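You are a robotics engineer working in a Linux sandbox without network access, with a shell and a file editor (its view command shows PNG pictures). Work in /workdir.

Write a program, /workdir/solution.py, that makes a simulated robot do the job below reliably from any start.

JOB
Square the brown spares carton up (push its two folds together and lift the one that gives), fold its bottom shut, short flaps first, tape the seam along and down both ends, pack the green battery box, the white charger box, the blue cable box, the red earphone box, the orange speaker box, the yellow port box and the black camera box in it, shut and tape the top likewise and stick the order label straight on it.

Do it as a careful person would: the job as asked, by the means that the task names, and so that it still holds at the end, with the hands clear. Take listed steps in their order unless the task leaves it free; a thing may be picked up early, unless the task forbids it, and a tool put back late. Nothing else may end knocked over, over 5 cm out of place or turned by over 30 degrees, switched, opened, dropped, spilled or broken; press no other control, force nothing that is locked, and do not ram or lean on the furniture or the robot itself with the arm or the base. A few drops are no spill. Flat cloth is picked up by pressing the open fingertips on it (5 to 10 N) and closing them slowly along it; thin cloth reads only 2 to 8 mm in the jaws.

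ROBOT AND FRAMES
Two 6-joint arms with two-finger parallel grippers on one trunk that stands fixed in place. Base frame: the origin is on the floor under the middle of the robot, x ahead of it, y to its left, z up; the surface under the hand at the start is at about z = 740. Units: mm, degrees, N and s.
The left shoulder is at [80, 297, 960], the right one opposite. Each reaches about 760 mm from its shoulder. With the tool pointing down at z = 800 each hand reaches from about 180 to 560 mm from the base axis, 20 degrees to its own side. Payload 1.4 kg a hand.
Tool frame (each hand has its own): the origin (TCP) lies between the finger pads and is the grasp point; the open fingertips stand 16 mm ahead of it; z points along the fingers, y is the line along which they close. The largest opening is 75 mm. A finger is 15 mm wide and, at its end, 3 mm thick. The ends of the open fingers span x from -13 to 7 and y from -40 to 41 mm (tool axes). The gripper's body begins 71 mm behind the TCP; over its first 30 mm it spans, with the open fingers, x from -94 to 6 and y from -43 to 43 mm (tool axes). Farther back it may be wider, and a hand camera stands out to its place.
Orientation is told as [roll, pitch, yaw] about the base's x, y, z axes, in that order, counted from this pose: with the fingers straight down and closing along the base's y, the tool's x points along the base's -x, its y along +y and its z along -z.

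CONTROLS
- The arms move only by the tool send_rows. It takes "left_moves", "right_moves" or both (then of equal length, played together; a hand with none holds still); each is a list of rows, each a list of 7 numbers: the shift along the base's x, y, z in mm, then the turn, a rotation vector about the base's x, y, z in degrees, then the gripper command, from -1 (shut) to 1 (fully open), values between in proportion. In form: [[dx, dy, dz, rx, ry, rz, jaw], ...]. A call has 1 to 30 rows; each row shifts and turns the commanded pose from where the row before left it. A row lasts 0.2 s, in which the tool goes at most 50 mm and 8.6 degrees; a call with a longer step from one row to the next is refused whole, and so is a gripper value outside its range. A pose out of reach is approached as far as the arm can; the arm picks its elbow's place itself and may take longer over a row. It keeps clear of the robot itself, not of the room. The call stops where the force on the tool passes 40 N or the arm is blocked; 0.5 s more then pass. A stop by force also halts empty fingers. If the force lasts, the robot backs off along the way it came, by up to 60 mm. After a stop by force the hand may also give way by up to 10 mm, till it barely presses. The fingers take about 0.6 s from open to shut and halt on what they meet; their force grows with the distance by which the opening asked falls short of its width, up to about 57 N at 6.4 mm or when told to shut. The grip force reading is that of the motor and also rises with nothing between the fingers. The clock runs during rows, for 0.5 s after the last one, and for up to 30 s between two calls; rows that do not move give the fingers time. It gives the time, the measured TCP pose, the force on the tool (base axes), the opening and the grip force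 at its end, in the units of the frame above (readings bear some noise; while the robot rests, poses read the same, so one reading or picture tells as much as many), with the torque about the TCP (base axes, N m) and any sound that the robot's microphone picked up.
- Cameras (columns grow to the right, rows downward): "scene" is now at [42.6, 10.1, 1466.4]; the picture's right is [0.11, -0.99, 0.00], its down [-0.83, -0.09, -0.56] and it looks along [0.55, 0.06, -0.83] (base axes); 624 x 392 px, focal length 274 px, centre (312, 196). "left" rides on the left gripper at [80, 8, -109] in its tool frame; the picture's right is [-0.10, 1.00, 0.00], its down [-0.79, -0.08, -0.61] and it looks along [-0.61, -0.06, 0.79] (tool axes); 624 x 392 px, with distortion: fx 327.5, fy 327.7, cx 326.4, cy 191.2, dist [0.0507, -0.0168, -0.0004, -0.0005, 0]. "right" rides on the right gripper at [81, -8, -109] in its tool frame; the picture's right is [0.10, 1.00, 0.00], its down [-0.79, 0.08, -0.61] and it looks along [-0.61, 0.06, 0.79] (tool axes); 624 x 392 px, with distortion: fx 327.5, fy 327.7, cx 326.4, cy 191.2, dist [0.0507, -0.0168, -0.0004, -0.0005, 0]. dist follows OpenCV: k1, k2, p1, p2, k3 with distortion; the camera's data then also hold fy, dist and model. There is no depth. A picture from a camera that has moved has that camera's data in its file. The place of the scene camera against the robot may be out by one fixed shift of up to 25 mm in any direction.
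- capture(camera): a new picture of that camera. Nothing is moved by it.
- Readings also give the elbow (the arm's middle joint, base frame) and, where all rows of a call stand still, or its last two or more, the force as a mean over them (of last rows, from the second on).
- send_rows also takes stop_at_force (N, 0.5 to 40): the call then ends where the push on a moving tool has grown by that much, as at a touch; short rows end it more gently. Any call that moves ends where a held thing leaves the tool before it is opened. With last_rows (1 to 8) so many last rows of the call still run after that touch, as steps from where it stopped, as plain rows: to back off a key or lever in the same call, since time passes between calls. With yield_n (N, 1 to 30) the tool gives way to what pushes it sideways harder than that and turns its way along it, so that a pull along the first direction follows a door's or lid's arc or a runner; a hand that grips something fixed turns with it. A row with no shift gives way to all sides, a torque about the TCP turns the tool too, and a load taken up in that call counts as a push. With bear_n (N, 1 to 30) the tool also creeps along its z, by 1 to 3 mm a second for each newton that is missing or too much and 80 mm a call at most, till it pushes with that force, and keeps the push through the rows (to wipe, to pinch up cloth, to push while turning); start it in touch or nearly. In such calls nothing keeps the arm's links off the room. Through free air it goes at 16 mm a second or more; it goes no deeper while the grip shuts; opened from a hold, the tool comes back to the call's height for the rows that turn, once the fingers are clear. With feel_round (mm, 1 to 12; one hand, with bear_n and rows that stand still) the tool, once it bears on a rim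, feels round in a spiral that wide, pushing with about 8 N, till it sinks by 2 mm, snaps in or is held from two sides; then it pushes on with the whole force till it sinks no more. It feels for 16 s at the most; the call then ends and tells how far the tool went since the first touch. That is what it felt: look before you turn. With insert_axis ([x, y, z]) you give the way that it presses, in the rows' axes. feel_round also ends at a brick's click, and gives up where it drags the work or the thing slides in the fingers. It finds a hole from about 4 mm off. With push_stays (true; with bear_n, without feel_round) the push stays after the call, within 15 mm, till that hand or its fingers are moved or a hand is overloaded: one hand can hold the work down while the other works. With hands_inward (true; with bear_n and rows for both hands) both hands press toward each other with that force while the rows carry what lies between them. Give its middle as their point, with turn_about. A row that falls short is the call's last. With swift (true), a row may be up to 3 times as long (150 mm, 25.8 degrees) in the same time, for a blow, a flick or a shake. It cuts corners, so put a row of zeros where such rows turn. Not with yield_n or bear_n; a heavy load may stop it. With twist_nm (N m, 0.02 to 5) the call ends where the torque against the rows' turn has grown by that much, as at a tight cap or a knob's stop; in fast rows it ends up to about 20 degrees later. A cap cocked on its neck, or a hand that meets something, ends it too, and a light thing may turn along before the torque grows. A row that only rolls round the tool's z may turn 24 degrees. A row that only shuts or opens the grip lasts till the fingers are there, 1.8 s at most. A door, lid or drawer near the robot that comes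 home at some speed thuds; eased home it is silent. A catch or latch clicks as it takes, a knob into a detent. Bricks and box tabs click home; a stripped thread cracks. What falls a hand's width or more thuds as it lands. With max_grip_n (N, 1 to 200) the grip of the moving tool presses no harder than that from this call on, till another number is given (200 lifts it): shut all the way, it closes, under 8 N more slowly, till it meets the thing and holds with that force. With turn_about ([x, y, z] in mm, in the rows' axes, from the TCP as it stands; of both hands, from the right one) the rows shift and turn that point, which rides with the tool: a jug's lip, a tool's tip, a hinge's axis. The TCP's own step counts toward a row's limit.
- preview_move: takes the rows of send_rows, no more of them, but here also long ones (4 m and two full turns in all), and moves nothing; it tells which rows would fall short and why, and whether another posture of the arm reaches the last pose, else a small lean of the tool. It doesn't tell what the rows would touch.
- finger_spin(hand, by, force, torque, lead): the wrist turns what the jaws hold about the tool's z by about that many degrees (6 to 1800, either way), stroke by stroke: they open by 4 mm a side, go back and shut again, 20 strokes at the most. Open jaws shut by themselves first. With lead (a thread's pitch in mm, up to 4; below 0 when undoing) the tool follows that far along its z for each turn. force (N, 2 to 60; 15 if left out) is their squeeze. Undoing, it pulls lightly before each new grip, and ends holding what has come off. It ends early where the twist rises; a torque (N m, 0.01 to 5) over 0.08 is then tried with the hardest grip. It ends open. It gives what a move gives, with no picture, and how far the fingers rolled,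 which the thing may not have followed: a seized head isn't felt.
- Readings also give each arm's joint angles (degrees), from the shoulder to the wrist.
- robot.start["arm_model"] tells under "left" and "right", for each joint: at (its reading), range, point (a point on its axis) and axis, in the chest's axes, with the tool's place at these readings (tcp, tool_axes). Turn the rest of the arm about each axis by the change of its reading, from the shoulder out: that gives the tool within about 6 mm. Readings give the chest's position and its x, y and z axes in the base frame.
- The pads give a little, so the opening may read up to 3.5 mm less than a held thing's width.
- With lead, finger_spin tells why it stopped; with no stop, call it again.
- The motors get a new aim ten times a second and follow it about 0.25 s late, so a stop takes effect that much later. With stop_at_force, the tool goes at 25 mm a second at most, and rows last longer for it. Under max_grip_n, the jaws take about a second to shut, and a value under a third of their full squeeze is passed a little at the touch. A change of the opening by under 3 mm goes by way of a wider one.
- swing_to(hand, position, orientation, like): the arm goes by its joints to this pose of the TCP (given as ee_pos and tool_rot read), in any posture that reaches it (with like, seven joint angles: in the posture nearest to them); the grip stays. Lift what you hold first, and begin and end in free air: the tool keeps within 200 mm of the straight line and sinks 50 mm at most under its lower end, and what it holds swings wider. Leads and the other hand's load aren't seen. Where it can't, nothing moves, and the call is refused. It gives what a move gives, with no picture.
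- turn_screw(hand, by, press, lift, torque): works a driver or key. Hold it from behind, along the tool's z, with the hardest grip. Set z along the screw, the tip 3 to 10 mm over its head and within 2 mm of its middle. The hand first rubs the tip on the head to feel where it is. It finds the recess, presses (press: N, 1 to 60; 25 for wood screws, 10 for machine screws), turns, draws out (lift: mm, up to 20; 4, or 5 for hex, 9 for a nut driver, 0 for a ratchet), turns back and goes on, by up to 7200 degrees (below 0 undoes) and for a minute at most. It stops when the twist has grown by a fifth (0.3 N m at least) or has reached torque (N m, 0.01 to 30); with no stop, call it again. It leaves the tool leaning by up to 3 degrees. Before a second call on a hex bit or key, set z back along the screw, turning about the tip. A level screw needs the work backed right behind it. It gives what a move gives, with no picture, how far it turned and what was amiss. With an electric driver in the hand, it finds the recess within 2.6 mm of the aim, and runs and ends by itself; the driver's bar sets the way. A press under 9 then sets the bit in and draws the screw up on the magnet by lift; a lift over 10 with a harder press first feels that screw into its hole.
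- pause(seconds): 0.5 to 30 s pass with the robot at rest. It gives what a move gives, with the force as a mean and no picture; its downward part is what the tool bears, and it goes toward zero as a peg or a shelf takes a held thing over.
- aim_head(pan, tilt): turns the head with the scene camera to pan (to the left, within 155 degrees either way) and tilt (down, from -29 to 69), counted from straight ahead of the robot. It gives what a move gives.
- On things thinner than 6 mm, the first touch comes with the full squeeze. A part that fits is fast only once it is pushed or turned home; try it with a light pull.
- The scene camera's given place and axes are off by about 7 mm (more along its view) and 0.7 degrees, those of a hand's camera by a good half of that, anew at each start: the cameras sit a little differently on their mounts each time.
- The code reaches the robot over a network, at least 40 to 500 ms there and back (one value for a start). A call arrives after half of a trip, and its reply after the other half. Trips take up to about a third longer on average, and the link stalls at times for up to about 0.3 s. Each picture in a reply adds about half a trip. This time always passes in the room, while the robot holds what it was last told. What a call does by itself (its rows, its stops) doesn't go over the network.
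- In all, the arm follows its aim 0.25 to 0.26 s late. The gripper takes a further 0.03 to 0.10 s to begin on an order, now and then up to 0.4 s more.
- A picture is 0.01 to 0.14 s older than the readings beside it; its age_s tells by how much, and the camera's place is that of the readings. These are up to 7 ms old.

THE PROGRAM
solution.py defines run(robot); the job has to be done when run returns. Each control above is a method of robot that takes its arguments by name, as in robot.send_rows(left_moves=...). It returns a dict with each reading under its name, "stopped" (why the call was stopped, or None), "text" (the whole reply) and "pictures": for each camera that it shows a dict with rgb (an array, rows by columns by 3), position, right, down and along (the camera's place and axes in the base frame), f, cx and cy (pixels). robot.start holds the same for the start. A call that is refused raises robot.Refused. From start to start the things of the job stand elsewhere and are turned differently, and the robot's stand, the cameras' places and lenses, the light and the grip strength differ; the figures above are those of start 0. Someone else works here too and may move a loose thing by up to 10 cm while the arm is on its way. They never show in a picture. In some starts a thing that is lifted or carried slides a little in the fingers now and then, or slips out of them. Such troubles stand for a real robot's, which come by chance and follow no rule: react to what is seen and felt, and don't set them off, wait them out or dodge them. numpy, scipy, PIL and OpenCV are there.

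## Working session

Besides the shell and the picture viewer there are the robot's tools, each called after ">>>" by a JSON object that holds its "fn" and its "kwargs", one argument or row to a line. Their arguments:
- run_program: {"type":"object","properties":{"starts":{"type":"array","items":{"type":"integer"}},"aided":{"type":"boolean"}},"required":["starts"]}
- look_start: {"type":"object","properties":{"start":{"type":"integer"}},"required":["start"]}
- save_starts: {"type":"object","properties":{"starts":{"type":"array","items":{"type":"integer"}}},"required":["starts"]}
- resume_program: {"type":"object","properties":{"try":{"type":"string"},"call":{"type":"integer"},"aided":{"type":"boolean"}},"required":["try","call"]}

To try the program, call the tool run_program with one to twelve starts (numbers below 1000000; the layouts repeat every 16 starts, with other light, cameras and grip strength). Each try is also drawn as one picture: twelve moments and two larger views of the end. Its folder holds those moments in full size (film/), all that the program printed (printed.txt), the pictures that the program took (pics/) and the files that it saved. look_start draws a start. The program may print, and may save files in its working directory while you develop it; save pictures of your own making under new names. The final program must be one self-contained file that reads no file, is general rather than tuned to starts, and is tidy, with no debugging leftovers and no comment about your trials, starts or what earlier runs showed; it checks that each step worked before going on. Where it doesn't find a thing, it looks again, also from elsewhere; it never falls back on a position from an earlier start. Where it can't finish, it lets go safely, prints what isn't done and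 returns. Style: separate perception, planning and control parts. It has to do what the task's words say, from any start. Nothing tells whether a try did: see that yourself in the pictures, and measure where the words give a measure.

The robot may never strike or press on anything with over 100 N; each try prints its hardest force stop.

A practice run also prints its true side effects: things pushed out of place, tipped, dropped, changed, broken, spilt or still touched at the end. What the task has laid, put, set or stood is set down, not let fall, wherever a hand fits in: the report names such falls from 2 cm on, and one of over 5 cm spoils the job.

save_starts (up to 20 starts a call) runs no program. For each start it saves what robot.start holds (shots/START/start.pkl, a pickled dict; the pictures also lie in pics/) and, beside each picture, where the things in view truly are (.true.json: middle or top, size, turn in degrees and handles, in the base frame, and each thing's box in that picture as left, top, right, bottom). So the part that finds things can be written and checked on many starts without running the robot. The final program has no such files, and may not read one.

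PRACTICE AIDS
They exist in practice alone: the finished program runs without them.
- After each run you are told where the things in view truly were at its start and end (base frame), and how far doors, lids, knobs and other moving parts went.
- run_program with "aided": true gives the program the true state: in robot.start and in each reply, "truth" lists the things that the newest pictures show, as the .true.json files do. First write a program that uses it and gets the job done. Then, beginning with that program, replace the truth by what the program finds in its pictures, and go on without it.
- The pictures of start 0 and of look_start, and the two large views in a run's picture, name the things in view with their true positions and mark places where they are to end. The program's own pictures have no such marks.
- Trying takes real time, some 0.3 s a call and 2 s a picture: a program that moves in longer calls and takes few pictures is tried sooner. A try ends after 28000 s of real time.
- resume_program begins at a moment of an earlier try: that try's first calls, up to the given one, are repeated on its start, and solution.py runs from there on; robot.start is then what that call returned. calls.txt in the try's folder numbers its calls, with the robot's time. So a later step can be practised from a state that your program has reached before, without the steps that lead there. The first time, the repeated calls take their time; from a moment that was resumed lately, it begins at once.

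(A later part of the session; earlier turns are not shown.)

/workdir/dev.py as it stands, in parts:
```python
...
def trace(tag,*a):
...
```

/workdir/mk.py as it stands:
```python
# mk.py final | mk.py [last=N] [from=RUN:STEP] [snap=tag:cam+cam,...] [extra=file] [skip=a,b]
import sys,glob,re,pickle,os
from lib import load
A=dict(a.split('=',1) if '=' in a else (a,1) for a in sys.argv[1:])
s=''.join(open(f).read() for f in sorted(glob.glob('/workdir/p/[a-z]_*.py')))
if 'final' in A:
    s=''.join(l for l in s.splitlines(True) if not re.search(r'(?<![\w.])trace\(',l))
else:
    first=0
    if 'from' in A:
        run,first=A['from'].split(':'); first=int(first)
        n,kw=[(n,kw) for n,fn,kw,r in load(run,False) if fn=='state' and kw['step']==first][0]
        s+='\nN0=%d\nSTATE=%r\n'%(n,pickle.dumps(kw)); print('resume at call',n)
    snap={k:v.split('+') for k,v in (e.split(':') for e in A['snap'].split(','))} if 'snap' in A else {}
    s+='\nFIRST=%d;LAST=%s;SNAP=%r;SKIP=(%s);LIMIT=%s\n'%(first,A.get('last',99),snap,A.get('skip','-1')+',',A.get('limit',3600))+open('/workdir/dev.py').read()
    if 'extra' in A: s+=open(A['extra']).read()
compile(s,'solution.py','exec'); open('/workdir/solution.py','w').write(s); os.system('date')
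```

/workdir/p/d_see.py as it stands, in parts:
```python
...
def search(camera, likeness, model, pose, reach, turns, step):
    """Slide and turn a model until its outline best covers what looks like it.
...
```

```bash
cd /workdir && cat p/f_moves.py
```

```text
# ======================================================================================================
# Planning: the shapes of the hands' moves
#
# Each function gives one aim.  Its first arguments are the planner's to choose, and the last ones tell
# how far the move has got.
# ======================================================================================================

def viewing(roll, pitch, yaw, distance, target):
    """With a target in the part of the hand's picture that the fingers leave free."""
    R = from_rpy(roll, pitch, yaw)
    return Aim(Pose(target - R @ (EYE + unit((-0.42, 0, 0.9)) * distance), R), OPEN)


def resting(hand):
    """Out of the way, and watching the place of work."""
    return viewing(38 * SIDE[hand], -16, -107 * SIDE[hand], 545, vec(440, 0, 850))


CAGE = 48.0
RISING = ((16, 20), (22, 17), (30, 12), (40, 9), (50, 6))


def rising_fold(corner):
    """Where the fold that gives is at a corner angle, and the direction from there to the other fold."""
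    fold = vec(0, -Carton.LONG / 2 - Carton.WIDE * cos(corner), Carton.CARD + Carton.WIDE * sin(corner))
    return fold, unit(vec(0, Carton.LONG / 2, Carton.CARD) - fold)


def bracing(pitch, ground, corner, force=0.0, gap=0.0, high=0.0):
    """The left fingertips against the fold that stays down: on the table, or so high on the wall above it."""
    R = ground.R @ from_rpy(-np.interp(corner, (40, 60, 95), (20, 30, 38)), pitch, 0)
    inset = high * cos(corner) / sin(corner) if corner > 45 else 0.0
    push = -force * rising_fold(corner)[1] * (1, 1, 0) - UP * (0.0 if high else 1.5)
    return touch(ground((0, Carton.LONG / 2 + 5 + gap - inset, high)), R, ground.R @ push)


def caging(pitch, lean, ground, corner, force=0.0, down=0.0, gap=0.0, high=0.0):
    """The open right hand over the fold that gives, with its outer finger behind that fold."""
    fold, inward = rising_fold(corner)
    lean = np.interp(corner, (12, 30, 90, 140), (lean, 24, 24, 14))
    depth = np.interp(corner, (0, 30), (6.5 - 8 * sin(abs(pitch)), CAGE * sin(lean) - 4))
    out = max((Carton.CARD - depth * cos(corner)) / sin(corner), -0.4 * depth) if corner > 30 else -2.0
    return touch(ground(fold + (0, -out - gap, high - depth)), ground.R @ from_rpy(lean, pitch, 0),
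                 ground.R @ inward * force - UP * down, CAGE, -1)


# Ways to pinch the carton: the jaws' opening, the middle between the hands, and the length and the slope of the line between them.
# Held behind its middle, the carton goes over by its own weight.  Open fingertips lie side by side, and press it square.
TO_RAISE, TO_TIP = (0, (-28, 0, 0), Carton.LONG, -0.04), (0, (-40, 0, -8), Carton.LONG, 0)
TO_SWIVEL, TO_SQUARE = (0, (0, 0, 22), Carton.LONG, 0), (70, (0, 0, 25), Carton.LONG, 0)
BY_LONG_WALLS = (0, (0, 0, 22), Carton.WIDE, 0)


def pinching(hand, hold, lean, first, last, frame, turned=0.0, force=0.0, gap=0.0):
    """Fingertips on a wall.  They turn with the carton from their first pitch on, but not beyond the last."""
    side, (jaw, middle, length, slope) = SIDE[hand], hold
    R = frame.R @ from_rpy(-side * lean, min(first, last - turned), 0) @ rot_z(side * 90 if jaw else 0)
    outward = side * vec(0, 1, slope)
    point = frame(middle + outward * (length / 2 + 6 + gap)) + UP * 0.6 * max(gap - 8, 0)
    return touch(point, R, force * (0.06 * UP - frame.R @ outward), jaw)


def tumbling(carton, goal):
    """The carton's frames, each with its turn, as it goes over forward, just clear of the table, and on to a place."""
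    start = carton.across
    corners = start.inv()(np.vstack(carton.parts()))
    frames = []
    for turned in range(0, 91, 10):
        frame = start.toward(level(*goal), min(turned / 80, 1)) @ Pose(R=rot_y(turned))
        lift = np.interp(turned, (0, 10, 60, 80, 90), (0, 7, 12, 7, -1))
        frames.append((frame.shifted(UP * (TABLE + lift - frame(corners)[:, 2].min())), turned))
    return frames


def swivelling(start, goal, yaw=0.0):
    """A level frame of the carton as that is lifted and turned about the vertical, on its way to a place."""
    end = level(*goal[:2], start.p[2], yaw)
    return [(start.toward(end, share).shifted(UP * lift), 0)
            for share, lift in ((0, 0), (0, 6), (0.2, 6), (0.4, 6), (0.6, 6), (0.8, 6), (1, 6), (1, -1))]


def folding(hinge, R, radius, angle, force=0.0, gap=0.0):
    """Fingertips on the outside of a flap.  The hinge's frame is level, with y outward."""
    outward = hinge.R @ (0, cos(angle), sin(angle))
    return touch(hinge((0, -radius * sin(angle), radius * cos(angle))) + outward * gap, R, -force * outward)


def folding_short(hand, tilt, lid, *state):
    """On the short flap at the hand's own side.  The lid's x points to the right."""
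    side = SIDE[hand]
    hinge = lid @ level(-side * Carton.LONG / 2, 0, -1.5 * Carton.CARD, 90 * side)
    return folding(hinge, lid.R @ rot_x(tilt) @ from_rpy(0, -22, 90 - 90 * side), 63, *state)


SHORT_FOLD = ((0, 0, 50), (0, 0, 25), (20, 1, 16), (40, 2, 11), (65, 3, 8), (90, 3, 6), (110, 3, 8), (130, 3, 10), (147, 3, 11))
SHORT_RELEASE = ((120, 1, 9), (90, 0, 8), (60, 0, 30), (35, 0, 50))


def folding_long(hand, lean, pitch, lid, angle, *state):
    """On the long flap at the hand's own side.  The lid's x points away from the robot."""
    side = SIDE[hand]
    hinge = lid @ level(HOLD_AT, side * Carton.WIDE / 2, -0.5 * Carton.CARD, 90 - 90 * side)
    radius = 66 if hand == "left" else np.interp(angle, (40, 90), (62, 50))
    return folding(hinge, lid.R @ from_rpy(-side * lean, pitch, 0), radius, angle, *state)


HOLD_AT = -50.0


def straddling(pitch, lid, jaw, lean, force):
    """The left hand with one fingertip on its own long flap, and the other one opening out over the seam."""
    return touch(lid((HOLD_AT, 21, 0.5)), lid.R @ from_rpy(-lean, pitch, 0), -UP * force, jaw, 1)


STRADDLE = ((19, 25, 6), (38, 25, 6), (38, 25, 6), (38, 0, 6), (38, 0, 9), (38, 0, 12))


def steadying(lean, pitch, lid, down=0.0, along=0.0):
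    """The left fingertips on the lid, beside the way of the tape."""
    return touch(lid((10, 60, 3)), lid.R @ from_rpy(-lean, pitch, 0), lid.R @ (along, 0, -down))


def gripping_flap(side, pitch, lid, high=0.0, jaw=0.0):
    """The jaws over the edge of a long flap that stands up."""
    return Aim(lid @ Pose((0, side * (Carton.WIDE + Carton.CARD) / 2, Carton.FLAP - 15 + high), from_rpy(0, pitch, 0)), jaw)


def gun_grasp(pitch, turn):
    """The tool's pose in the gun's frame.  Taping needs the turn of 180, which has the camera over the roll."""
    return Pose((-50, -18, -3), from_rpy(0, -pitch, 0) @ rot_z(turn))


def reaching_gun(gun, grasp):
    """The aims well over the gun's handle, just over it and round it."""
    return [Aim((gun @ grasp).shifted(UP * high), 48) for high in (90, 38, 0)]


def taping(grasp, lid, along, high, lean, push_along=0.0, push_up=0.0):
    """The gun upright over the seam, leaning toward the robot, with its roller's axle at a place in the lid's frame.

    On the upright carton it goes no lower than to where the bottom's tape ends.
    """
    R = lid.R @ axes_along((0, -1, 0), (sin(lean), 0, -cos(lean)))
    gun = Pose(lid((along, 0, max(high, TABLE + 60 - lid.p[2]))) - R @ Gun.ROLLER, R)
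    return Aim(gun @ grasp, 0.0, lid.R @ (push_along, 0, push_up), grasp.inv()(Gun.ROLLER))


def stroke(grasp, lid, states):
    return [taping(grasp, lid, *state) for state in states]


TAPE_APPROACH = ((168, 54, 22), (163, -51, 15), (149, -51, 15))
TAPE_STICK = ((136, -51, 15), (136, -51, 15, -2), (136, -51, 15, -4), (136, -51, 15, -5))
TAPE_UP = ((136, -28, 16, -5.5), (136, -3, 18, -5.5), (136, 5, 20, -3), (136, 10, 21, -1), (132, 15, 22))
TAPE_OVER = tuple((124 - 5 * step, 14 + 1.2 * step, 22) for step in range(9))
TAPE_ON = ((80, 12, 22, 0, -6),)
TAPE_BACK = ((114, 12, 22, 0, -6), (114, 12, 22, 0, -7))
TAPE_ALONG = ((60, 12, 26, -1, -6), (-100, 12, 38, -1, -6))
TAPE_OUT = ((-116, 12, 43, -1, -3), (-127, 12, 47, -1, -1), (-140, 8, 50, -1, 0), (-144, -12, 52, 0, -0.5))
TAPE_IN = ((-136, -14, 52, 2), (-136, -14, 52, 4), (-136, -26, 52, 5), (-136, -54, 52, 5, -1))
TAPE_CUT = tuple((-136, -54, lean, 5) for lean in (43, 38, 33, 28))
TAPE_LEAVE = ((-138, -54, 30), (-160, -54, 25), (-165, 50, 25))
TAPE_CORNERS = (*TAPE_APPROACH[:2], *TAPE_ON, TAPE_ALONG[-1], *TAPE_OUT[2:], TAPE_IN[-1], *TAPE_LEAVE[1:])


def box_grasp(box, turn, pitch):
    """The tool's pose in a box's frame."""
    half = box.size[2] / 2
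    high = max(half - 17, 3 + 8 * sin(abs(pitch)) - half)
    return touch(rot_z(turn) @ (7 * sin(pitch), 0, high), from_rpy(0, -pitch, turn)).pose


def box_width(box, grasp):
    """How wide a box is for the fingers."""
    along, across = np.abs(grasp.R[:2, 1])
    return min((box.size[0] + 16 * across) / max(along, 1e-6), (box.size[1] + 16 * along) / max(across, 1e-6))


def reaching(box, grasp, room=22.0):
    """The aims well over a box, just over it and round it."""
    aim = Aim(box.pose @ grasp, min(box_width(box, grasp) + room, OPEN))
    return [aim.shifted(UP * high - aim.pose.R[:, 2] * back) for high, back in ((15, 55), (12, 14), (0, 0))]


def lowering(first, last, box, grasp, lid):
    """The way of a held box into the open carton: down the middle, and then over to its place.

    The hand leans toward the robot, by the first angle over the flaps and by the last one at the place.
    """
    along, across, high = lid.inv()(box.pose.p)
    over = Carton.FLAP + 20 + box.size[2] / 2 - high
    way = []
    for inward, up, lean in ((1, over, first), (1, 0.6 * over, 0.65 * first), (0.7, 50, max(last, 0.3 * first)), (0, 36, last), (0, 0, last)):
        shift = lid.R @ (-0.14 * along * inward, (0.5 * lean - 0.8 * across) * inward, up + box.size[1] / 2 * sin(lean))
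        way.append(Aim(Pose(box.pose.p + shift, from_rotvec(lid.R[:, 0] * lean) @ box.pose.R) @ grasp, box_width(box, grasp) + 8))
    return way


def sliding(R, point, force=0.0, high=0.0):
    """The lower fingertip on top of a thing, to draw it over the table."""
    return touch(point + UP * (2.5 + high), R, -UP * force, 6, -np.sign(R[2, 1]))


def slide_points(box, place):
    """Where a fingertip begins and ends as it draws a box to a place: behind the middle, or the box would tip over."""
    ahead, limit = box.pose.R.T @ unit(place.top - box.top), np.abs(box.size / 2 - 11)
    behind = box.pose.R @ np.clip(-0.5 * box.size[2] * ahead, -limit, limit)
    return box.top + behind, place.top + behind


def holding_label(skew, label, dip, high=0.0, along=0.0, back=0.0, jaw=0.0):
    """The jaws, nearly level, round the near end of the label."""
    R = label.R @ rot_y(dip) @ rot_z(skew) @ from_rpy(0, -90, 0) @ rot_z(-90)
    return touch(label((along - 41, -14, high)) - R[:, 2] * back, R, jaw=jaw)


LABEL_APPROACH = ((15, 70, 0, 50, 26), (15, -5, 0, 50, 26), (15, -2, 0, 0, 26))
LABEL_LIFT = ((15, 6), (15, 30), (8, 110, -30))
LABEL_LAY = ((5, 90), (10, 55, 12), (15, 40, 9), (22, 25, 4))
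LABEL_DABS = ((20, 0), (-2, 0), (-24, 0), (-46, 0), (-46, -25), (-46, 25), (46, 25), (46, -25))
LABEL_LEAVE = ((30, 18, 3, 0, 14), (30, 18, 3, 25, 14), (30, 30, 3, 45, 14))


def dabbing(lean, pitch, label, along, across, high=0.0, force=0.0):
    """The left fingertips on the label."""
    return touch(label((along, across, 3 + high)), label.R @ from_rpy(-lean, pitch, 0), -UP * force)
```

```bash
cd /workdir && (OMP_NUM_THREADS=1 timeout 3000 python3 fake.py 16:80 'WARN|failed' > /tmp/fake_16_80.txt 2>&1 &) ; grep -n "def " p/g_plan.py | head -60; sed -n '/def turning/,/def flap_grip/p' p/g_plan.py; sed -n '/def work_place/,/def gun_parking/p' p/g_plan.py | head -50
```

```text
5:def gun_load(grasp):
9:def box_load(box, grasp):
13:def best_of(choices, rate, enough=9.0):
33:    def __init__(self, world, arms):
38:    def judge(self, touched=(), ignored=(), extra=()):
46:        def ease(hand, aims, load=Load()):
58:    def choose(self, hand, move, choices, states, ease=None):
69:    def route(self, hand, start, goal, jaw, other):
77:        def room(q):
83:        def spare(path):
97:    def raised(self, hand, q, by):
103:    def detours(self, hand, start, end):
117:    def spaced(kin, corners):
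126:    def apart(self, paths):
133:    def view(self, hand, target, distance):
139:    def view_from(self, hand, target, distance, direction, angle):
141:        def off(choice):
148:    def calibration_views(self, hand):
162:    def nearer(point):
165:    def heading(self, hand, point):
170:    def work_place(self):
182:    def open_carton(self):
188:    def lids(work):
192:    def squaring(self, ground, ignored=()):
197:        def rated(along):
209:    def flat_place(self):
214:    def carton_slide(self, ground):
220:    def turning(self, goal, standing):
237:    def pinches(self, frames, hold):
247:    def short_folds(self, lid):
251:    def long_folds(self, lid):
256:    def flap_grip(self, lids):
263:    def stroke_ease(lid, grasp, ease):
266:    def steady(self, lid, grasp, ease=None):
273:    def tape_grasp(self, lid, place):
279:    def carry_grasp(self, places, ease=None):
285:    def gun_parking(self, work):
293:        def limits(place):
311:    def label_moves(self, lid):
315:        def rate(choice):
326:        def beside(hand, aims):
335:    def work_zones(work):
341:    def squaring_zones(ground, work):
346:    def stowing(self, name, hand):
356:    def stowed(self, name, spot):
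373:    def packing(self, box):
379:        def choices():
390:    def foreseen(self, name, gun):
397:    def grasps(self, box):
407:    def within_reach(self, box):
414:    def lane(self, box):
418:    def restaging(self, box, zones, later):
433:    def free_places(self, box, hand, grasp, zones):
450:    def slide(self, box):
455:    def slides(self, box):
472:    def retreat(self, hand, start, jaw, other):
479:        def room(q):
    def turning(self, goal, standing):
        """The carton's frames, the hold and the hands' moves that turn it over toward a place, or press it square if it is standing.

        A carton that lies askew, or leaves the hands no room for that, is swivelled there instead: if need be, by its long walls first.
        """
        carton = self.world.carton
        ways = [(swivelling(carton.across, goal), TO_SWIVEL)]
        if not carton.askew:
            ways.insert(0, (ways[0][0], TO_SQUARE) if standing else (tumbling(carton, goal), TO_TIP if carton.stands else TO_RAISE))
        elif carton.stands:
            quarter = math.copysign(90, carton.across.yaw)
            ways.append((swivelling(carton.across.moved(0, 0, -quarter), goal, -quarter / 2), BY_LONG_WALLS))
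        for frames, hold in ways:
            with contextlib.suppress(Failed):
                return frames, hold, self.pinches(frames, hold)
        raise Failed("the hands have no room to turn the carton")

    def pinches(self, frames, hold):
        """For each hand, how it pinches the carton through its frames."""
        if frames[-1][1]:
            pitches = sorted(itertools.product(range(-80, -39, 5), range(-25, 31, 5)), key=lambda pair: abs(pair[1] - pair[0] - 80))
        else:
            pitches = [(pitch, pitch) for pitch in (-20, -35, -5, -50, 10, -65, 25, -80)]
        choices = [(hold, lean, *pair) for pair in pitches for lean in ((55, 65) if hold is TO_SQUARE else (37, 30, 24))]
        states = [(*frames[0], 0, 35), *frames[::2], frames[-1], (*frames[-1], 0, 35)]
        return {hand: self.choose(hand, partial(pinching, hand), choices, states) for hand in HANDS}

    def short_folds(self, lid):
        states = [(lid, *state) for state in SHORT_FOLD[::2] + SHORT_RELEASE[-1:]]
        return {hand: self.choose(hand, partial(folding_short, hand), [(12,), (17,), (22,), (27,)], states) for hand in HANDS}

    def long_folds(self, lid):
        states = [(lid, 0, 0, 40), (lid, 40), (lid, 90)]
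        choices = {"left": [(25, -40), (25, -48)], "right": [(45, -10), (45, -22), (45, 5), (38, -30)]}
        return {hand: self.choose(hand, partial(folding_long, hand), choices[hand], states) for hand in HANDS}

    def flap_grip(self, lids):
    def work_place(self):
        """The level frame on the table where the carton is worked on, with x along the seam as it is taped."""
        table = self.world.table.p
        x, y = max(420, table[0] - World.TABLE_SIZE[0] / 2 + 140), np.clip(table[1] + 55, -20, 20)
        ease = self.judge(ignored=["carton", "gun", *Box.SIZES])
        heading, grasp = np.interp(x, (420, 490), (-27, -36)), gun_grasp(20, 180)
        nudges = sorted(itertools.product((0, -12, 15), (0, -15, -30), (0, 4, -4, 8)), key=np.count_nonzero)
        place, rating = best_of((level(x + dx, y + dy, TABLE, heading + turn) for dx, dy, turn in nudges), lambda place: min(
            min(self.stroke_ease(lid, grasp, ease), self.steady(lid, grasp, ease)[1]) for lid in self.lids(place)))
        trace("work", place.p, place.yaw, rating)
        return place

    def open_carton(self):
        """The carton as it is to stand for packing: near the table's edge, where the hands reach down into it."""
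        x = max(370, self.world.table.p[0] - World.TABLE_SIZE[0] / 2 + 95)
        return Carton(level(x, -20, TABLE + Carton.LID, 90), flaps=(0, 0, 0, 0, 90, 90, 90, 90))

    @staticmethod
    def lids(work):
        """The carton's upper end at the place of work: upright, and standing on its top flaps."""
        return [work.shifted(UP * (2 * Carton.LID + flaps)) for flaps in (0, Carton.FLAP)]

    def squaring(self, ground, ignored=()):
        """The frame between the places where the folds are pushed, that frame once the walls stand and both hands' moves; and their rating."""
        ease = self.judge(ignored=["carton", *ignored])
        shift = np.clip(ground.p[1] + 20, 0, 70)

        def rated(along):
            first = ground @ Pose((along, 0, 0))
            last = first @ Pose((0, -shift, 0))
            left = best_of((-10, -25, -35, -45), lambda pitch: ease("left", [
                bracing(pitch, first, 2, 0, 8, 50), bracing(pitch, first, 2, 0, 5), bracing(pitch, first, 2, 0, -25),
                bracing(pitch, last, 95, 0, 0, 20), bracing(pitch, last, 95, 0, 130, 150)]))
            right = best_of(itertools.product((-20, -32), (24, 18)), lambda choice: ease("right", [
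                caging(*choice, first, 2, 0, 0, 12, 60), caging(*choice, first, 2, 0, 0, 12), caging(*choice, first, 60),
                caging(*choice, last, 95), caging(*choice, last, 140)]))
            return (first, last, partial(bracing, left[0]), partial(caging, *right[0])), min(left[1], right[1])
        return best_of(map(rated, (0, -12, 25)), lambda plan: plan[1], 6.0)[0]

    def flat_place(self):
        """Where the flat carton has to lie to leave the right hand room beside the gun."""
        places = (self.world.carton.ground @ Pose((0, aside, 0)) for aside in (0, 20, 35, 50, 65))
        return best_of(places, lambda ground: self.squaring(ground, Box.SIZES)[1], 6.0)[0]

    def carton_slide(self, ground):
        """The left hand's move that draws the flat carton to a place, and the points on it where that begins and ends."""
        points = [frame((0, 60, 6)) for frame in (self.world.carton.ground, ground @ Pose((0, 8, 0)))]
        postures = [(from_rpy(-25, pitch, 0),) for pitch in (0, -12, -25, -40)]
        return self.choose("left", sliding, postures, [(point, 0, high) for point in points for high in (0, 45)]), *points
```

```bash
cd /workdir && cat p/h_control.py; sed -n '/^class Carton/,/^class Box/p' p/c_things.py | head -110
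```

```text
# ======================================================================================================
# Control
# ======================================================================================================

class Arm(ArmModel):
    """Turns aims into commands that allow for the arm's errors, its friction and its softness."""

    FRICTION = vec(0.42, 1.12, 1.0, 1.0, 1.1, 0.97)
    DROOP = vec(0, 0.18, 0.1, 0, 0, 0)

    def __init__(self, hand, start):
        super().__init__(hand)
        self.nominal = Kinematics(hand)
        self.read(start)
        self.mount = self.read_pose.inv() @ Camera(start["pictures"][hand]).pose
        self.restart(self.width)

    def read(self, readings):
        self.joints = np.delete(np.array(readings[self.hand + "_joint angles"], float), 2)
        self.read_pose = Pose(readings[self.hand + "_ee_pos"], from_rpy(*readings[self.hand + "_tool_rot"]))
        self.width = readings[self.hand + "_gripper_width"]

    def restart(self, jaw):
        """Go on from the measured pose, as the robot does after a stop."""
        self.command, self.sent, self.wanted = self.read_pose, self.joints, self.joints
        self.lead, self.lag = np.zeros(6), np.zeros(6)
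        self.aim = Aim(self.kin.forward(self.wanted), jaw)

    def correct(self, errors):
        self.errors, self.kin = errors, Kinematics(self.hand, errors)
        self.aim = Aim(self.kin.forward(self.wanted), self.aim.jaw)

    def trim(self):
        """Up to the next journey, make up for what more friction than usual holds the joints back by.  The hand must be free."""
        self.lag = np.clip(self.lag + 0.9 * (self.wanted - self.angles), -1, 1)

    @property
    def torque(self):
        """What the joints exert beyond the arm's own weight and friction."""
        return np.radians(self.sent - self.joints - self.lead * self.FRICTION - self.lag + self.DROOP) * self.STIFFNESS

    @property
    def angles(self):
        return self.joints - slack(self.joints, self.lead) - self.FLEX * self.torque

    @property
    def pose(self):
        return self.kin.forward(self.angles)

    @property
    def point(self):
        """Where the working point is."""
        return self.pose(self.aim.at)

    @property
    def miss(self):
        """From where the working point should be to where it is."""
        return self.point - self.aim.pose(self.aim.at)

    @property
    def strain(self):
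        """How far the command lies beyond the aim."""
        return self.command.gap(self.aim.pose)[0]

    def push(self):
        """The force that the hand exerts at its working point."""
        trust = 1 / (np.radians(self.FRICTION) * self.STIFFNESS)
        levers = self.levers(self.angles, self.aim.at)
        return np.linalg.lstsq(levers * trust[:, None], (self.torque - self.burden(self.angles)) * trust, rcond=None)[0]

    def lacking(self, direction):
        """The further force along a direction that would bring the working point to its aim."""
        levers = self.levers(self.angles, self.aim.at) @ direction
        return -self.miss @ direction / np.sum(1000 * levers ** 2 / self.STIFFNESS)

    def step_to(self, aim):
        """The shift and the turn of the command that lead on to an aim."""
        q = self.kin.inverse(aim.pose)
        if self.kin.margin(q) < -6:
            raise Failed(f"the {self.hand} hand cannot reach {aim.pose.p.round()}")
        self.lead = np.clip(self.lead + (q - self.wanted) / 0.25, -1, 1)
        self.wanted, self.aim = q, aim
        q = q + slack(q, self.lead) + self.lead * self.FRICTION + self.lag - self.DROOP + self.give(q, aim)
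        self.sent = np.clip(q, self.kin.LOW + vec(1, 1, 17, 0.5, 1, 1), self.kin.HIGH - 0.5)
        before, self.command = self.command, self.nominal.forward(self.sent)
        return np.r_[self.command.p - before.p, to_rotvec(self.command.R @ before.R.T)]


class Rig:
    """Both arms."""

    ROW_TIME, ROWS, SETTLING, ROW_SHIFT, ROW_TURN = 0.2, 30, 2, 49.0, 8.4

    def __init__(self, robot):
        self.robot, self.heard = robot, ""
        self.arms = {hand: Arm(hand, robot.start) for hand in HANDS}
        self.adrift = set()

    def call(self, control, **arguments):
        try:
            return getattr(self.robot, control)(**arguments)
        except self.robot.Refused as refusal:
            raise Failed(f"the robot has refused a call: {refusal}") from None

    def take(self, reply):
        self.heard += str(reply.get("heard", ""))
        for arm in self.arms.values():
            arm.read(reply)
        return reply

    def play(self, tracks, **options):
        """Play one aim a row for each hand in tracks."""
        for hand, track in tracks.items():
            kin = self.arms[hand].kin
            if min(kin.margin(kin.inverse(aim.pose)) for aim in track) < -6:
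                raise Failed(f"a move of the {hand} hand leads out of its reach")
        rows, strains = {hand: [] for hand in tracks}, []
        for aims in zip(*tracks.values()):
            steps = [self.arms[hand].step_to(aim) for hand, aim in zip(tracks, aims)]
            parts = 1 + int(max(max(np.linalg.norm(s[:3]) / self.ROW_SHIFT, np.linalg.norm(s[3:]) / self.ROW_TURN) for s in steps))
            for hand, aim, step in zip(tracks, aims, steps):
                rows[hand] += [[*map(float, step / parts), float(np.clip(2 * aim.jaw / OPEN - 1, -1, 1))]] * parts
            strains += [max(self.arms[hand].strain for hand in tracks)] * parts
        ends = self.call_ends(strains)
        for first, last in zip([0] + ends, ends):
            settling = self.SETTLING if last < len(strains) else 0
            self.send({hand: rows[hand][first:last] + [[0.0] * 6 + rows[hand][last - 1][6:]] * settling for hand in rows}, options)

    def call_ends(self, strains):
        """After which rows the calls of a long move end: where no arm sags much, or the robot takes it to be blocked."""
        ends, count = [0], len(strains)
        while count - ends[-1] > self.ROWS:
            last = ends[-1] + self.ROWS - self.SETTLING
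            ends.append(min(range(last, max(min(count - self.ROWS, last - 8), ends[-1] + 1) - 1, -1), key=lambda end: max(strains[end - 1], 25)))
        return ends[1:] + [count]

    def send(self, rows, options):
        reply = self.take(self.call("send_rows", **{hand + "_moves": rows[hand] for hand in rows}, **options))
        halted = [hand for hand in HANDS if reply["stopped"] or f"{hand} hand out of reach" in reply["text"]]
        for hand in halted:
            arm = self.arms[hand]
            arm.restart((rows[hand][-1][6] + 1) * OPEN / 2 if hand in rows else arm.aim.jaw)
            self.adrift.add(hand)
            if f"({hand} hand): the held thing left" in reply["text"]:
                arm.load = Load()
        if halted:
            raise Failed(reply["stopped"] or f"the {halted[0]} hand fell short of its way")

    def move(self, speed=120.0, turn=36.0, rest=0, grip=None, **ways):
        """Lead hands through their aims on straight lines, in step with each other, and rest for some rows."""
        ways = {hand: [way] if isinstance(way, Aim) else list(way) for hand, way in ways.items()}
        tracks = {hand: [self.arms[hand].aim] for hand in ways}
        for index in range(max(map(len, ways.values()))):
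            legs = {hand: (tracks[hand][-1], way[min(index, len(way) - 1)]) for hand, way in ways.items()}
            gaps = [a.pose.gap(b.pose) for a, b in legs.values()]
            count = 1 + int(max(max(far / speed, angle / turn) for far, angle in gaps) / self.ROW_TIME)
            for hand, (a, b) in legs.items():
                tracks[hand] += [a.toward(b, (k + 1) / count) for k in range(count)]
        self.play({hand: track[1:] + track[-1:] * rest for hand, track in tracks.items()}, **({"max_grip_n": grip} if grip else {}))

    def follow(self, paths, jaws, rest=1):
        """Lead hands along paths of postures, easing in and out."""
        length = max(len(path) for path in paths.values()) - 1
        count = math.ceil(length / 2) + 2
        pace = np.minimum(np.minimum(np.arange(count) + 1.5, np.arange(count)[::-1] + 0.8), 3)
        tracks = {}
        for hand, path in paths.items():
            self.arms[hand].lag = np.zeros(6)
            places = np.cumsum(pace) / pace.sum() * (len(path) - 1)
            postures = np.column_stack([np.interp(places, np.arange(len(path)), joint) for joint in path.T])
            tracks[hand] = [Aim(self.arms[hand].kin.forward(q), jaws[hand]) for q in postures]
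        self.play({hand: track + track[-1:] * rest for hand, track in tracks.items()})

    def jaws(self, hand, opening, grip=None):
        """Open or shut a hand where it is.  Returns the opening that it comes to."""
        self.move(rest=3, grip=grip, **{hand: self.arms[hand].aim.opened(opening)})
        return self.arms[hand].width

    def listen(self):
        """What has been heard since the last time."""
        heard, self.heard = self.heard, ""
        return heard

    def pause(self, seconds):
        self.take(self.call("pause", seconds=seconds))

    def anchor(self, hand):
        """After a stop, make the robot's commanded pose the same as the one reckoned here.  The hand must be in free air."""
        if hand in self.adrift:
            arm = self.arms[hand]
            orientation = Rotation.from_matrix(arm.command.R @ TOOL_DOWN).as_euler("xyz", degrees=True)
            self.take(self.call("swing_to", hand=hand, position=arm.command.p.tolist(), orientation=orientation.tolist(),
                                like=np.insert(arm.sent, 2, 0).tolist()))
            self.adrift.remove(hand)

    def aim_head(self, pan, tilt):
        self.take(self.call("aim_head", pan=pan, tilt=tilt))

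    def picture(self, camera):
        return self.call("capture", camera=camera)["pictures"][camera]


class Carton:
    """A tube of four walls with four flaps at either end.

    Its frame sits in the middle of the tube, with x along the long walls and z along the tube.  The flap
    angles (0 straight on, 90 shut) are those of the +z end and then of the -z end, each in the order
    +x, -x (short flaps), +y, -y (long flaps).  The corner angle is 90 once the tube is square.
    """

    LONG, WIDE, HIGH, CARD, FLAP, SLOT = 240.0, 170.0, 101.0, 3.5, 85.0, 7.0
    LID, FLAT = (HIGH + CARD) / 2, 2.2

    def __init__(self, pose, corner=90.0, flaps=np.zeros(8)):
        self.pose, self.corner, self.flaps = pose, corner, np.array(flaps, float)

    @classmethod
    def lying(cls, ground, corner, flaps=np.zeros(8)):
        """On one long wall, whose middle is at the frame ground, with the tube along that frame's x."""
        middle = (0, -cls.WIDE / 2 * cos(corner), cls.CARD + cls.WIDE / 2 * sin(corner))
        return cls(ground @ Pose(middle, axes_along((1, 0, 0), (0, 1, 0))), corner, flaps)

    @property
    def ground(self):
        """The frame under the long wall on which it lies."""
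        middle = self.across((0, self.WIDE / 2 * cos(self.corner), 0))
        return level(*middle[:2], TABLE, self.across.yaw)

    @property
    def across(self):
        """The level frame in its middle, with y along the long walls and to the left."""
        return level(*self.pose.p, 20 + wrap(self.pose.yaw + 70, 180))

    @property
    def lid(self):
        """The level frame on its upper end as that would be when shut, with x along the seam and to the right."""
        return self.across.moved(0, 0, -90).shifted(UP * self.LID)

    @property
    def stands(self):
        """Whether it is on one of its ends."""
        return abs(self.pose.R[2, 2]) > 0.5

    @property
    def askew(self):
        """Whether its long walls are far from facing the robot."""
        return abs(self.across.yaw) > 28

    @property
    def upper(self):
        """Which of the flaps are those of its upper end."""
        return slice(0, 4) if self.pose.R[2, 2] > 0 else slice(4, 8)

    def at(self, pose):
        return Carton(pose, self.corner, self.flaps)

    def folded(self, *upper):
        carton = self.at(self.pose)
        carton.flaps[self.upper] = upper
        return carton

    def on_table(self):
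        return self.at(self.pose.shifted(UP * (TABLE - np.vstack(self.parts())[:, 2].min())))

    def panels(self):
        """The four walls and then the eight flaps."""
        across = vec(-cos(self.corner), sin(self.corner), 0) * self.WIDE / 2
        along = vec(self.LONG / 2, 0, 0)
        short, long = (self.WIDE, self.HIGH / 2 - self.CARD), (self.LONG, self.HIGH / 2)
        sides = [(along, 90 - self.corner, *short), (-along, 270 - self.corner, *short), (across, 90, *long), (-across, -90, *long)]
        walls, flaps = [], [None] * 8
        for k, (middle, outward, width, hinge) in enumerate(sides):
            wall = self.pose @ Pose(middle, rot_z(outward))
            walls.append(Block(wall @ Pose((self.CARD / 2, 0, 0)), (self.CARD, width, 2 * hinge)))
            for index, end in ((k, 1), (k + 4, -1)):
                bend = rot_y(-end * self.flaps[index])
                centre = (self.CARD / 2, 0, end * hinge) + bend[:, 2] * end * self.FLAP / 2
                flaps[index] = Block(wall @ Pose(centre, bend), (self.CARD, width - self.SLOT, self.FLAP))
        return walls + flaps

    def parts(self):
        return [panel.corners for panel in self.panels()]

    def creases(self):
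        """The ends of the creases and slots that show on the upper side of the flat carton."""
        panels = self.panels()
        short, long = panels[0], panels[2]
        lines = [wall.pose(wall.size / 2 * [(1, -0.95, end), (1, 0.95, end)]) for wall in (short, long) for end in (-1, 1)]
        return lines + [short.pose(short.size / 2 * [(1, 1, 0.1 * end), (1, 1, 2.7 * end)]) for end in (-1, 1)]


class Box(Block):
```

```bash
cd /workdir && cat t.sh; W=230 ./t.sh 64 52 3 5 | head -60; cat dev.py | head -90
```

```text
#!/bin/bash
# t.sh RUN START FROM TO [exclude regex]
awk -v a=$3 -v b=$4 '{n=substr($1,2)+0; if(n>=a&&n<=b)print}' runs/$(printf %03d $1)_start$2/trace.txt | grep -Ev "choose|${5:-XXX}" | sed -E 's/^(#[0-9]+) [0-9]+s/\1/; s/\(real.*//; s/F\[ */F[/g; s/  +/ /g' | cut -c1-${W:-220}

# ---------------------------------------------------------------- dev only
import pickle, traceback, signal, time, os
np.set_printoptions(precision=1,suppress=True,linewidth=200)
class Watchdog(BaseException): pass
class Enough(BaseException): pass
D={'t0':time.time(),'gauge':np.zeros(3),'T':{},'n':globals().get('N0',0),'job':None,'f':None,'out':None,'time':0}
def _dog():
    def bite(*a): raise Watchdog('cpu')
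    try: signal.signal(signal.SIGPROF,bite); signal.setitimer(signal.ITIMER_PROF,90,5)
    except ValueError: pass
    if time.time()-D['t0']>LIMIT: raise Watchdog('real time')
def freeze(o):
    if isinstance(o,dict): return {k:freeze(v) for k,v in o.items() if k not in('robot','planner')}
    if isinstance(o,(list,tuple)): return type(o)(freeze(v) for v in o)
    if type(o).__name__ in globals() and hasattr(o,'__dict__'): return {'__c':type(o).__name__,'__d':freeze(o.__dict__)}
    return o
def thaw(o):
    if isinstance(o,dict):
        if '__c' in o: x=object.__new__(globals()[o['__c']]); x.__dict__.update(thaw(o['__d'])); return x
        return {k:thaw(v) for k,v in o.items()}
    if isinstance(o,(list,tuple)): return type(o)(thaw(v) for v in o)
    return o
def revive(state,robot):
    job=thaw(state); job.rig.robot=robot; job.arms=job.rig.arms; job.planner=Planner(job.world,job.arms)
    for a in job.arms.values(): a.__dict__.setdefault("lag",np.zeros(6))
    return job
def _put(name,kw,r):
    if D['f']: pickle.dump((D['n'],name,kw,r),D['f']); D['f'].flush()
KNOWN=('time_s','left_','right_','chest','head pan','left joints','right joints','stops so far')
class Logged:
    def __init__(s,robot): s._r=robot; s.start=robot.start; s.Refused=robot.Refused; s._log('start',{},robot.start)
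    def _log(s,name,kw,r):
        d=dict(r); d['pictures']={c:dict(p,rgb=cv2.imencode('.png',p['rgb'])[1]) for c,p in r.get('pictures',{}).items()}; _put(name,kw,d)
        D['time']=r.get('time_s',D['time'])
        if name not in('capture','start'):
            D['T']={}; extra=[l for l in r['text'].split('\n') if not l.startswith(KNOWN)]
            if extra: say('!!',' | '.join(extra)[:260],loud=any('heard: rip' not in e and 'heard: snap' not in e for e in extra))
        else:
            for t in r.get('truth') or []: D['T'][t['name'].replace('brown spares ','')]=t
    def __getattr__(s,name):
        fn=getattr(s._r,name)
        def call(**kw):
            D['n']+=1; _dog(); r=fn(**kw); s._log(name,kw,r); return r
        return call
def say(*a,loud=False):
    line='#%d %ds '%(D['n'],D['time'])+' '.join(a)
    if D['out']: D['out'].write(line+'\n'); D['out'].flush()
    if loud or not D['out']: print(line)
def true_carton(T):
    P=[];N=[]
    for n,t in T.items():
        w=n.split()
        if w[0]!='carton' or n in('carton inside','carton leaflet'): continue
        if len(w)==1: N.append(('front',0)); P.append(t['centre'])
        elif w[2]=='wall': N.append((w[1],0)); P.append(t['centre'])
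        else: N.append((w[1],(1 if w[2]=='top' else -1)*(50.5 if w[1] in('front','back') else 47))); P.append(t['pivot'])
    if len(P)<3: return None
    a=np.mean([180-T[n]['now'] if 'back' in n else T[n]['now'] for n in ('carton back wall','carton left wall','carton right wall') if n in T] or [90])
    e=vec(-cos(a),sin(a),0); m=vec(sin(a),cos(a),0)
    W={'front':-85*e-[0,1.75,0],'back':85*e+[0,1.75,0],'left':[120,0,0]+1.75*m,'right':[-120,0,0]-1.75*m}
    M=np.array([W[w]+[0,0,z] for w,z in N]); P=np.array(P,float)
    R=Rotation.align_vectors(P-P.mean(0),M-M.mean(0))[0].as_matrix()
    c=Carton(Pose(P.mean(0)-R@M.mean(0),R),a)
    c.named=' '.join(''.join(w[0] for w in n.split()[1:3])+'%.0f'%t['now'] for n,t in sorted(T.items(),key=lambda e:e[0].split()[::-1]) if n.endswith('flap') and abs(t['now'])>2.5)
    return c
def _err(P,name,per,dy):
    t=[t for n,t in D['T'].items() if n.startswith(name[0]) and n.endswith(name[1])]
    return '(e%d,%d,%d/%d)'%(*np.round(P.p-D['gauge']-t[0]['centre']),round(wrap(P.yaw-t[0]['yaw']-dy,per)))+('TILT%d'%t[0]['tilt'] if t[0].get('tilt',0)>4 else '') if t else '(?)'
def fmt(o,tag=''):
    if isinstance(o,str):
        if o in HANDS and tag not in('choose','route','slide') and D['job']: a=D['job'].arms[o]; return '%s(miss%s F%s w%.1f)'%(o[0].upper(),fmt(a.miss),a.push(),a.width)
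        return o
    if isinstance(o,Box): return o.name[:3]+'%d,%d'%tuple(o.pose.p[:2])+_err(o.pose,(o.name,' box'),180,90)
    if isinstance(o,Carton):
        t=true_carton(D['T']); s='%s h%d Z%s a%d f%s'%(fmt(o.pose.p),o.lid.yaw,fmt(o.pose.R[:,2]),o.corner,fmt(o.flaps[o.upper]))
        return s+(' TRUE e%s r%s a%d %s'%(fmt(o.pose.p-D['gauge']-t.pose.p),fmt(to_rotvec(o.pose.R@t.pose.R.T)),t.corner,t.named) if t else '')
    if isinstance(o,Pose): return '%s/%d'%(fmt(o.p),o.yaw)+(_err(o,('red','gun'),360,0) if tag=='gun' else _err(o,('order','label'),180,90) if tag=='label' else '')
    if isinstance(o,Calibration):
        g,tb,_,E=o.unpack(o.x); t=true_carton(D['T'])
        if t: D['gauge']=(Carton.lying(g,2.2).pose.p-t.pose.p)*[1,1,0]
        return 'gauge%s table%s '%(fmt(D['gauge']),fmt(tb.p))+' '.join('%s%s'%(E[h].offset,fmt(E[h].shift)) for h in HANDS)
    if isinstance(o,np.ndarray): return '['+','.join('%d'%round(v) for v in o.ravel())+']'
    if isinstance(o,(list,tuple)): return '('+' '.join(fmt(v,tag) for v in o)+')'
    if isinstance(o,(float,np.floating)): return '%.2f'%o if abs(o)<2 else '%.0f'%o
    return str(o)
def trace(tag,*a):
    if tag=='step':
        job,i,name=a; D['job']=job
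        if i<FIRST or i in SKIP: return True
```

```bash
cd /workdir && grep -n "step" runs/064_start52/trace.txt | head; W=200 ./t.sh 64 52 55 130 | head -50; cat xs.py
```

```text
#57 put L(miss[2,1,3] F[-0.2 -0.2 -1.4] w53.4)
#62 box (0.90 gre394,190(e-3,0,0/0))
#62 == 3 square the carton up 
#62 squaring (-25) (-20 24) [25,0,0] 15
#64 check 0.85 0.85 [387,-92,747] h-110 Z[1,0,0] a2 f[0,0,0,0] TRUE e[0,0,0] r[0,0,0] a2 
#67 squeezed 4 L(miss[0,3,3] F[-1.3 -7.2 -4.2] w0.1) R(miss[0,3,-1] F[0.1 4. 4.6] w48.3)
#68 squeezed 4 L(miss[3,10,1] F[-1.5 -7.5 -2.5] w0.1) R(miss[-29,-37,-16] F[4.6 11.8 -2.1] w48.8)
#70 squeezed 4 L(miss[2,6,2] F[-1.4 -6.7 -1.9] w0.1) R(miss[6,1,8] F[3.2 6. -6.3] w48.0)
#71 squeezed 4 L(miss[2,5,2] F[-1.4 -5.3 -1.4] w0.1) R(miss[9,6,11] F[1.9 4. -5. ] w47.9)
#72 squeezed 4 L(miss[1,14,-13] F[-1.7 -6.6 0.6] w0.1) R(miss[11,5,12] F[2.2 4.4 -5.7] w47.9)
#73 squeezed 4 L(miss[-6,-2,-3] F[0. -1.5 1.9] w0.1) R(miss[4,8,4] F[0.3 1.2 -1.7] w48.1)
#75 overbent R(miss[-6,-3,4] F[1.2 0.7 -6.7] w47.5)
#81 carton 3 0.89 0.58 [407,-26,828] h-108 Z[1,0,0] a93 f[0,0,0,0] TRUE e[-1,-1,0] r[0,0,1] a93 
#81 == 4 stand the carton bottom up 
#83 check 0.84 0.84 [407,-26,828] h-108 Z[1,0,0] a93 f[0,0,0,0] TRUE e[-1,-1,0] r[0,0,1] a93 
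#84 pinched L(miss[2,-2,0] F[-2.3 -5.4 2.1] w0.1) R(miss[-2,-1,-2] F[2.4 6.7 1. ] w0.0)
#85 carried L(miss[-4,-3,-1] F[-1. -5.7 1.8] w0.1) R(miss[2,-4,-3] F[-0.1 5.7 3.5] w0.0)
#86 carried L(miss[-7,-3,-1] F[-0.1 -6.1 1. ] w0.1) R(miss[6,-4,-1] F[-1. 6.2 2.6] w0.0)
#87 carried L(miss[-7,-3,-1] F[1. -6.8 -0. ] w0.1) R(miss[3,-2,-2] F[-1.2 6. 2.5] w0.0)
#92 carton 3 0.84 0.65 [405,-17,828] h-88 Z[1,0,0] a81 f[0,0,0,0] TRUE e[-2,0,0] r[0,0,0] a82 
#94 check 0.82 0.82 [405,-17,828] h-88 Z[1,0,0] a81 f[0,0,0,0] TRUE e[-2,0,0] r[0,0,0] a82 
#95 pinched L(miss[4,0,2] F[-2.6 -4.7 3.4] w0.1) R(miss[-2,-1,-3] F[-0.9 6.5 0.5] w0.0)
#96 carried L(miss[4,-1,0] F[-0.9 -5.6 2.3] w0.1) R(miss[4,0,0] F[-1.7 5.7 1.9] w0.0)
#97 carried L(miss[3,0,-1] F[0.2 -6.5 1.5] w0.1) R(miss[0,0,-1] F[-0.2 6.6 1.1] w0.0)
#98 carried L(miss[2,-1,3] F[-0.1 -7.1 -0.4] w0.1) R(miss[0,3,2] F[-0.5 6.7 -0.3] w0.0)
#103 carton 3 0.72 0.76 [428,-23,876] h-67 Z[0,0,-1] a61 f[1,1,0,1] TRUE e[-1,0,-1] r[0,0,0] a62 
#105 check 0.80 0.80 [428,-23,876] h-67 Z[0,0,-1] a61 f[1,1,0,1] TRUE e[-1,0,-1] r[0,0,0] a62 
#106 pinched L(miss[11,-8,9] F[-1.2 -1.9 4.8] w0.0) R(miss[-8,9,-5] F[-1.8 3.6 3.3] w0.0)
#107 carried L(miss[12,-25,23] F[-0.9 0.3 1.8] w0.0) R(miss[-20,21,2] F[0.4 1.3 3. ] w0.0)
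#112 carton 3 0.63 0.53 [422,-30,876] h-38 Z[0,0,-1] a62 f[-1,0,1,5] TRUE e[1,0,-1] r[0,0,0] a62 
#114 check 0.65 0.65 [410,-24,876] h-38 Z[0,0,-1] a62 f[-1,0,1,5] TRUE e[-10,6,-1] r[0,0,0] a62 
#115 pinched L(miss[22,-28,31] F[0.2 0.9 2.6] w0.1) R(miss[-24,16,-7] F[-2.5 -0.1 3.8] w0.0)
#115 failed the fingers have missed the carton's walls
#123 carton 3 0.59 0.58 [411,-19,876] h0 Z[0,0,-1] a62 f[1,0,1,10] TRUE e[0,0,-1] r[0,0,1] a62 
#124 gun 1 0.82 0.94 [399,-395,769]/6(e2,6,0/1)
#126 check 0.72 0.72 [405,-25,876] h0 Z[0,0,-1] a62 f[1,0,1,10] TRUE e[-6,-6,-1] r[0,0,1] a62 
#127 pinched L(miss[2,-20,14] F[-2.9 0.5 4. ] w0.2) R(miss[-1,16,6] F[-1.3 1.3 3.4] w0.0)
#127 failed the fingers have missed the carton's walls
Rig.ROWS=6
_take=Rig.take
def take(self,reply):
    _take(self,reply); self.robot.capture(camera='scene'); t=true_carton(D['T'])
    if t: say('   snap %s h%d Z%s a%d %s'%(fmt(t.pose.p+D['gauge']),t.lid.yaw,fmt(t.pose.R[:,2]*57),t.corner,t.named),*[fmt(t.pose.inv()(a.kin.forward(a.joints)(TIP)-D['gauge'])) for a in self.arms.values()])
    return reply
Rig.take=take
```

```bash
cd /workdir && for f in runs/06[0-4]_*/trace.txt runs/05[5-9]_*/trace.txt; do echo -n "$(basename $(dirname $f)) "; awk '/step 4 /{p=1} /step 5 /{p=0} /step 8 /{p=1; printf " || "} /step 9 /{p=0} p&&/ carton /{ if (match($0,/h-?[0-9]+ Z\[[-0-9,]+\] a[0-9]+/)) {s=substr($0,RSTART,RLENGTH); gsub(/Z\[[-0-9]+,[-0-9]+,/,"z",s); gsub(/\]/,"",s); printf "%s; ", s}}' $f; echo; done | grep ';' | cut -c1-220
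```

```text
(no output)
```

```bash
cd /workdir && cat > sh.py <<'E'
import glob,re,sys
for f in sorted(glob.glob('runs/0[56]*/trace.txt')+glob.glob('runs/0[789]*/trace.txt')):
    if int(f[5:8])<int(sys.argv[1]): continue
    p=0;o='';prev=''
    for l in open(f):
        m=re.search(r'== (\d+) ',l)
        if m:
            p=int(m[1]) in(4,8)
            if p:o+=' || '+prev
        m=re.search(r' carton \d.* h(-?\d+) Z\[\S+,(\S+)\] a(\d+).*TRUE.* a(\d+)',l)
        if m:
            prev='%s%d/%s '%({'0':'L','1':'U','-1':'D'}[m[2]],int(m[1])+90,m[4])
            if p:o+=prev
    if o: print(f[5:8],f[14:].split('/')[0],o)
E
python3 sh.py 52
```

```text
054 47  || L16/93 D2/88 
055 34  || L-5/93 L-5/93 D-7/93  || D61/87 D61/87 D0/87 D0/87 L0/87 L0/87 U1/87 
055 35  || L16/93 L16/93 D-2/92  || D64/87 D65/87 D-2/87 D-2/87 L-1/87 L-1/87 U-2/87 
055 36  || L-18/92 L-18/92 D-2/93  || D68/87 D67/87 D68/87 D68/87 
055 37  || L-1/93 L-1/93 D-13/102 D-14/102 D1/89  || D64/87 D64/87 D0/87 D0/87 L1/87 L1/87 U0/87 
055 39  || L-11/93 L-10/93 D0/91  || D60/87 D59/87 D-4/87 D-3/87 L-1/87 L-2/87 U0/87 
055 40  || L6/93 L6/93 D1/89  || D64/87 D64/87 D-1/87 D-1/87 L0/87 L0/87 U0/87 
055 41  || L6/92 L5/92 D0/91  || D62/87 D62/87 D-1/87 D-1/87 L0/87 L0/87 U-1/87 
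055 43  || L-1/92 L-1/92 D-3/91  || D61/88 D61/88 D0/88 D0/88 L0/88 L0/88 U0/88 
055 44  || L0/93 L1/93 D-3/94  || D64/87 D65/87 D-1/87 D0/87 L-3/87 L-3/87 L-1/87 L-1/87 U-1/87 
055 45  || L-5/93 L-5/93 D0/90  || D64/87 D63/87 D-2/87 D-2/87 L-1/87 L-1/87 U-2/87 
055 47  || L16/93 L16/93 D4/86  || D64/87 D63/87 D63/87 D63/87 D63/87 D63/87 D63/87 D63/87 
060 44  || D64/87 D0/87 D0/87 L-9/87 L-10/87 L-1/87 L-1/87 U-1/87 
064 48  || L0/93 D1/90  || D61/87 D0/87 L1/87 U-1/87 
064 49  || L15/93 L9/91 D-13/102 D3/87  || D61/88 D0/88 L5/88 U0/88 
064 50  || L-5/93 D-5/92  || D60/87 D-1/87 L-2/87 U-2/87 
064 51  || L16/93 D-1/91  || D63/87 D-1/87 L0/87 U-2/87 
064 52  || L-18/93 L2/82 D23/62 D52/62 D90/62 D90/66 D90/65  || D90/65 
064 53  || L-2/93 D0/92  || D64/88 D0/88 L0/88 U-1/88 
064 54  || L2/93 D0/91  || D64/88 D-1/88 L-1/88 L-1/88 U0/88 
064 55  || L-10/93 L-10/93 D-1/91  || D61/88 D-2/88 L-1/88 U-2/88 
064 56  || L5/93 D1/90  || D64/87 D-1/87 L0/87 U-1/87 
064 57  || L6/92 D-1/91  || D61/87 D-1/87 L0/87 U0/87 
064 58  || L4/93 D-4/95  || D65/88 D0/88 L-2/88 L-1/88 U1/88 
064 59  || L1/93 D-1/92  || D60/88 D47/88 D2/88 L1/88 U0/88 
065 52  || L2/83 D1/88 
```

```bash
cd /workdir && tail -n +2 xs.py > xs2.py && python3 mk.py from=64_52:4 last=4 extra=xs2.py limit=900; cat /tmp/fake_16_80.txt | head -20
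```

```text
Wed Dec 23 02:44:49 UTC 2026
resume at call 81
```

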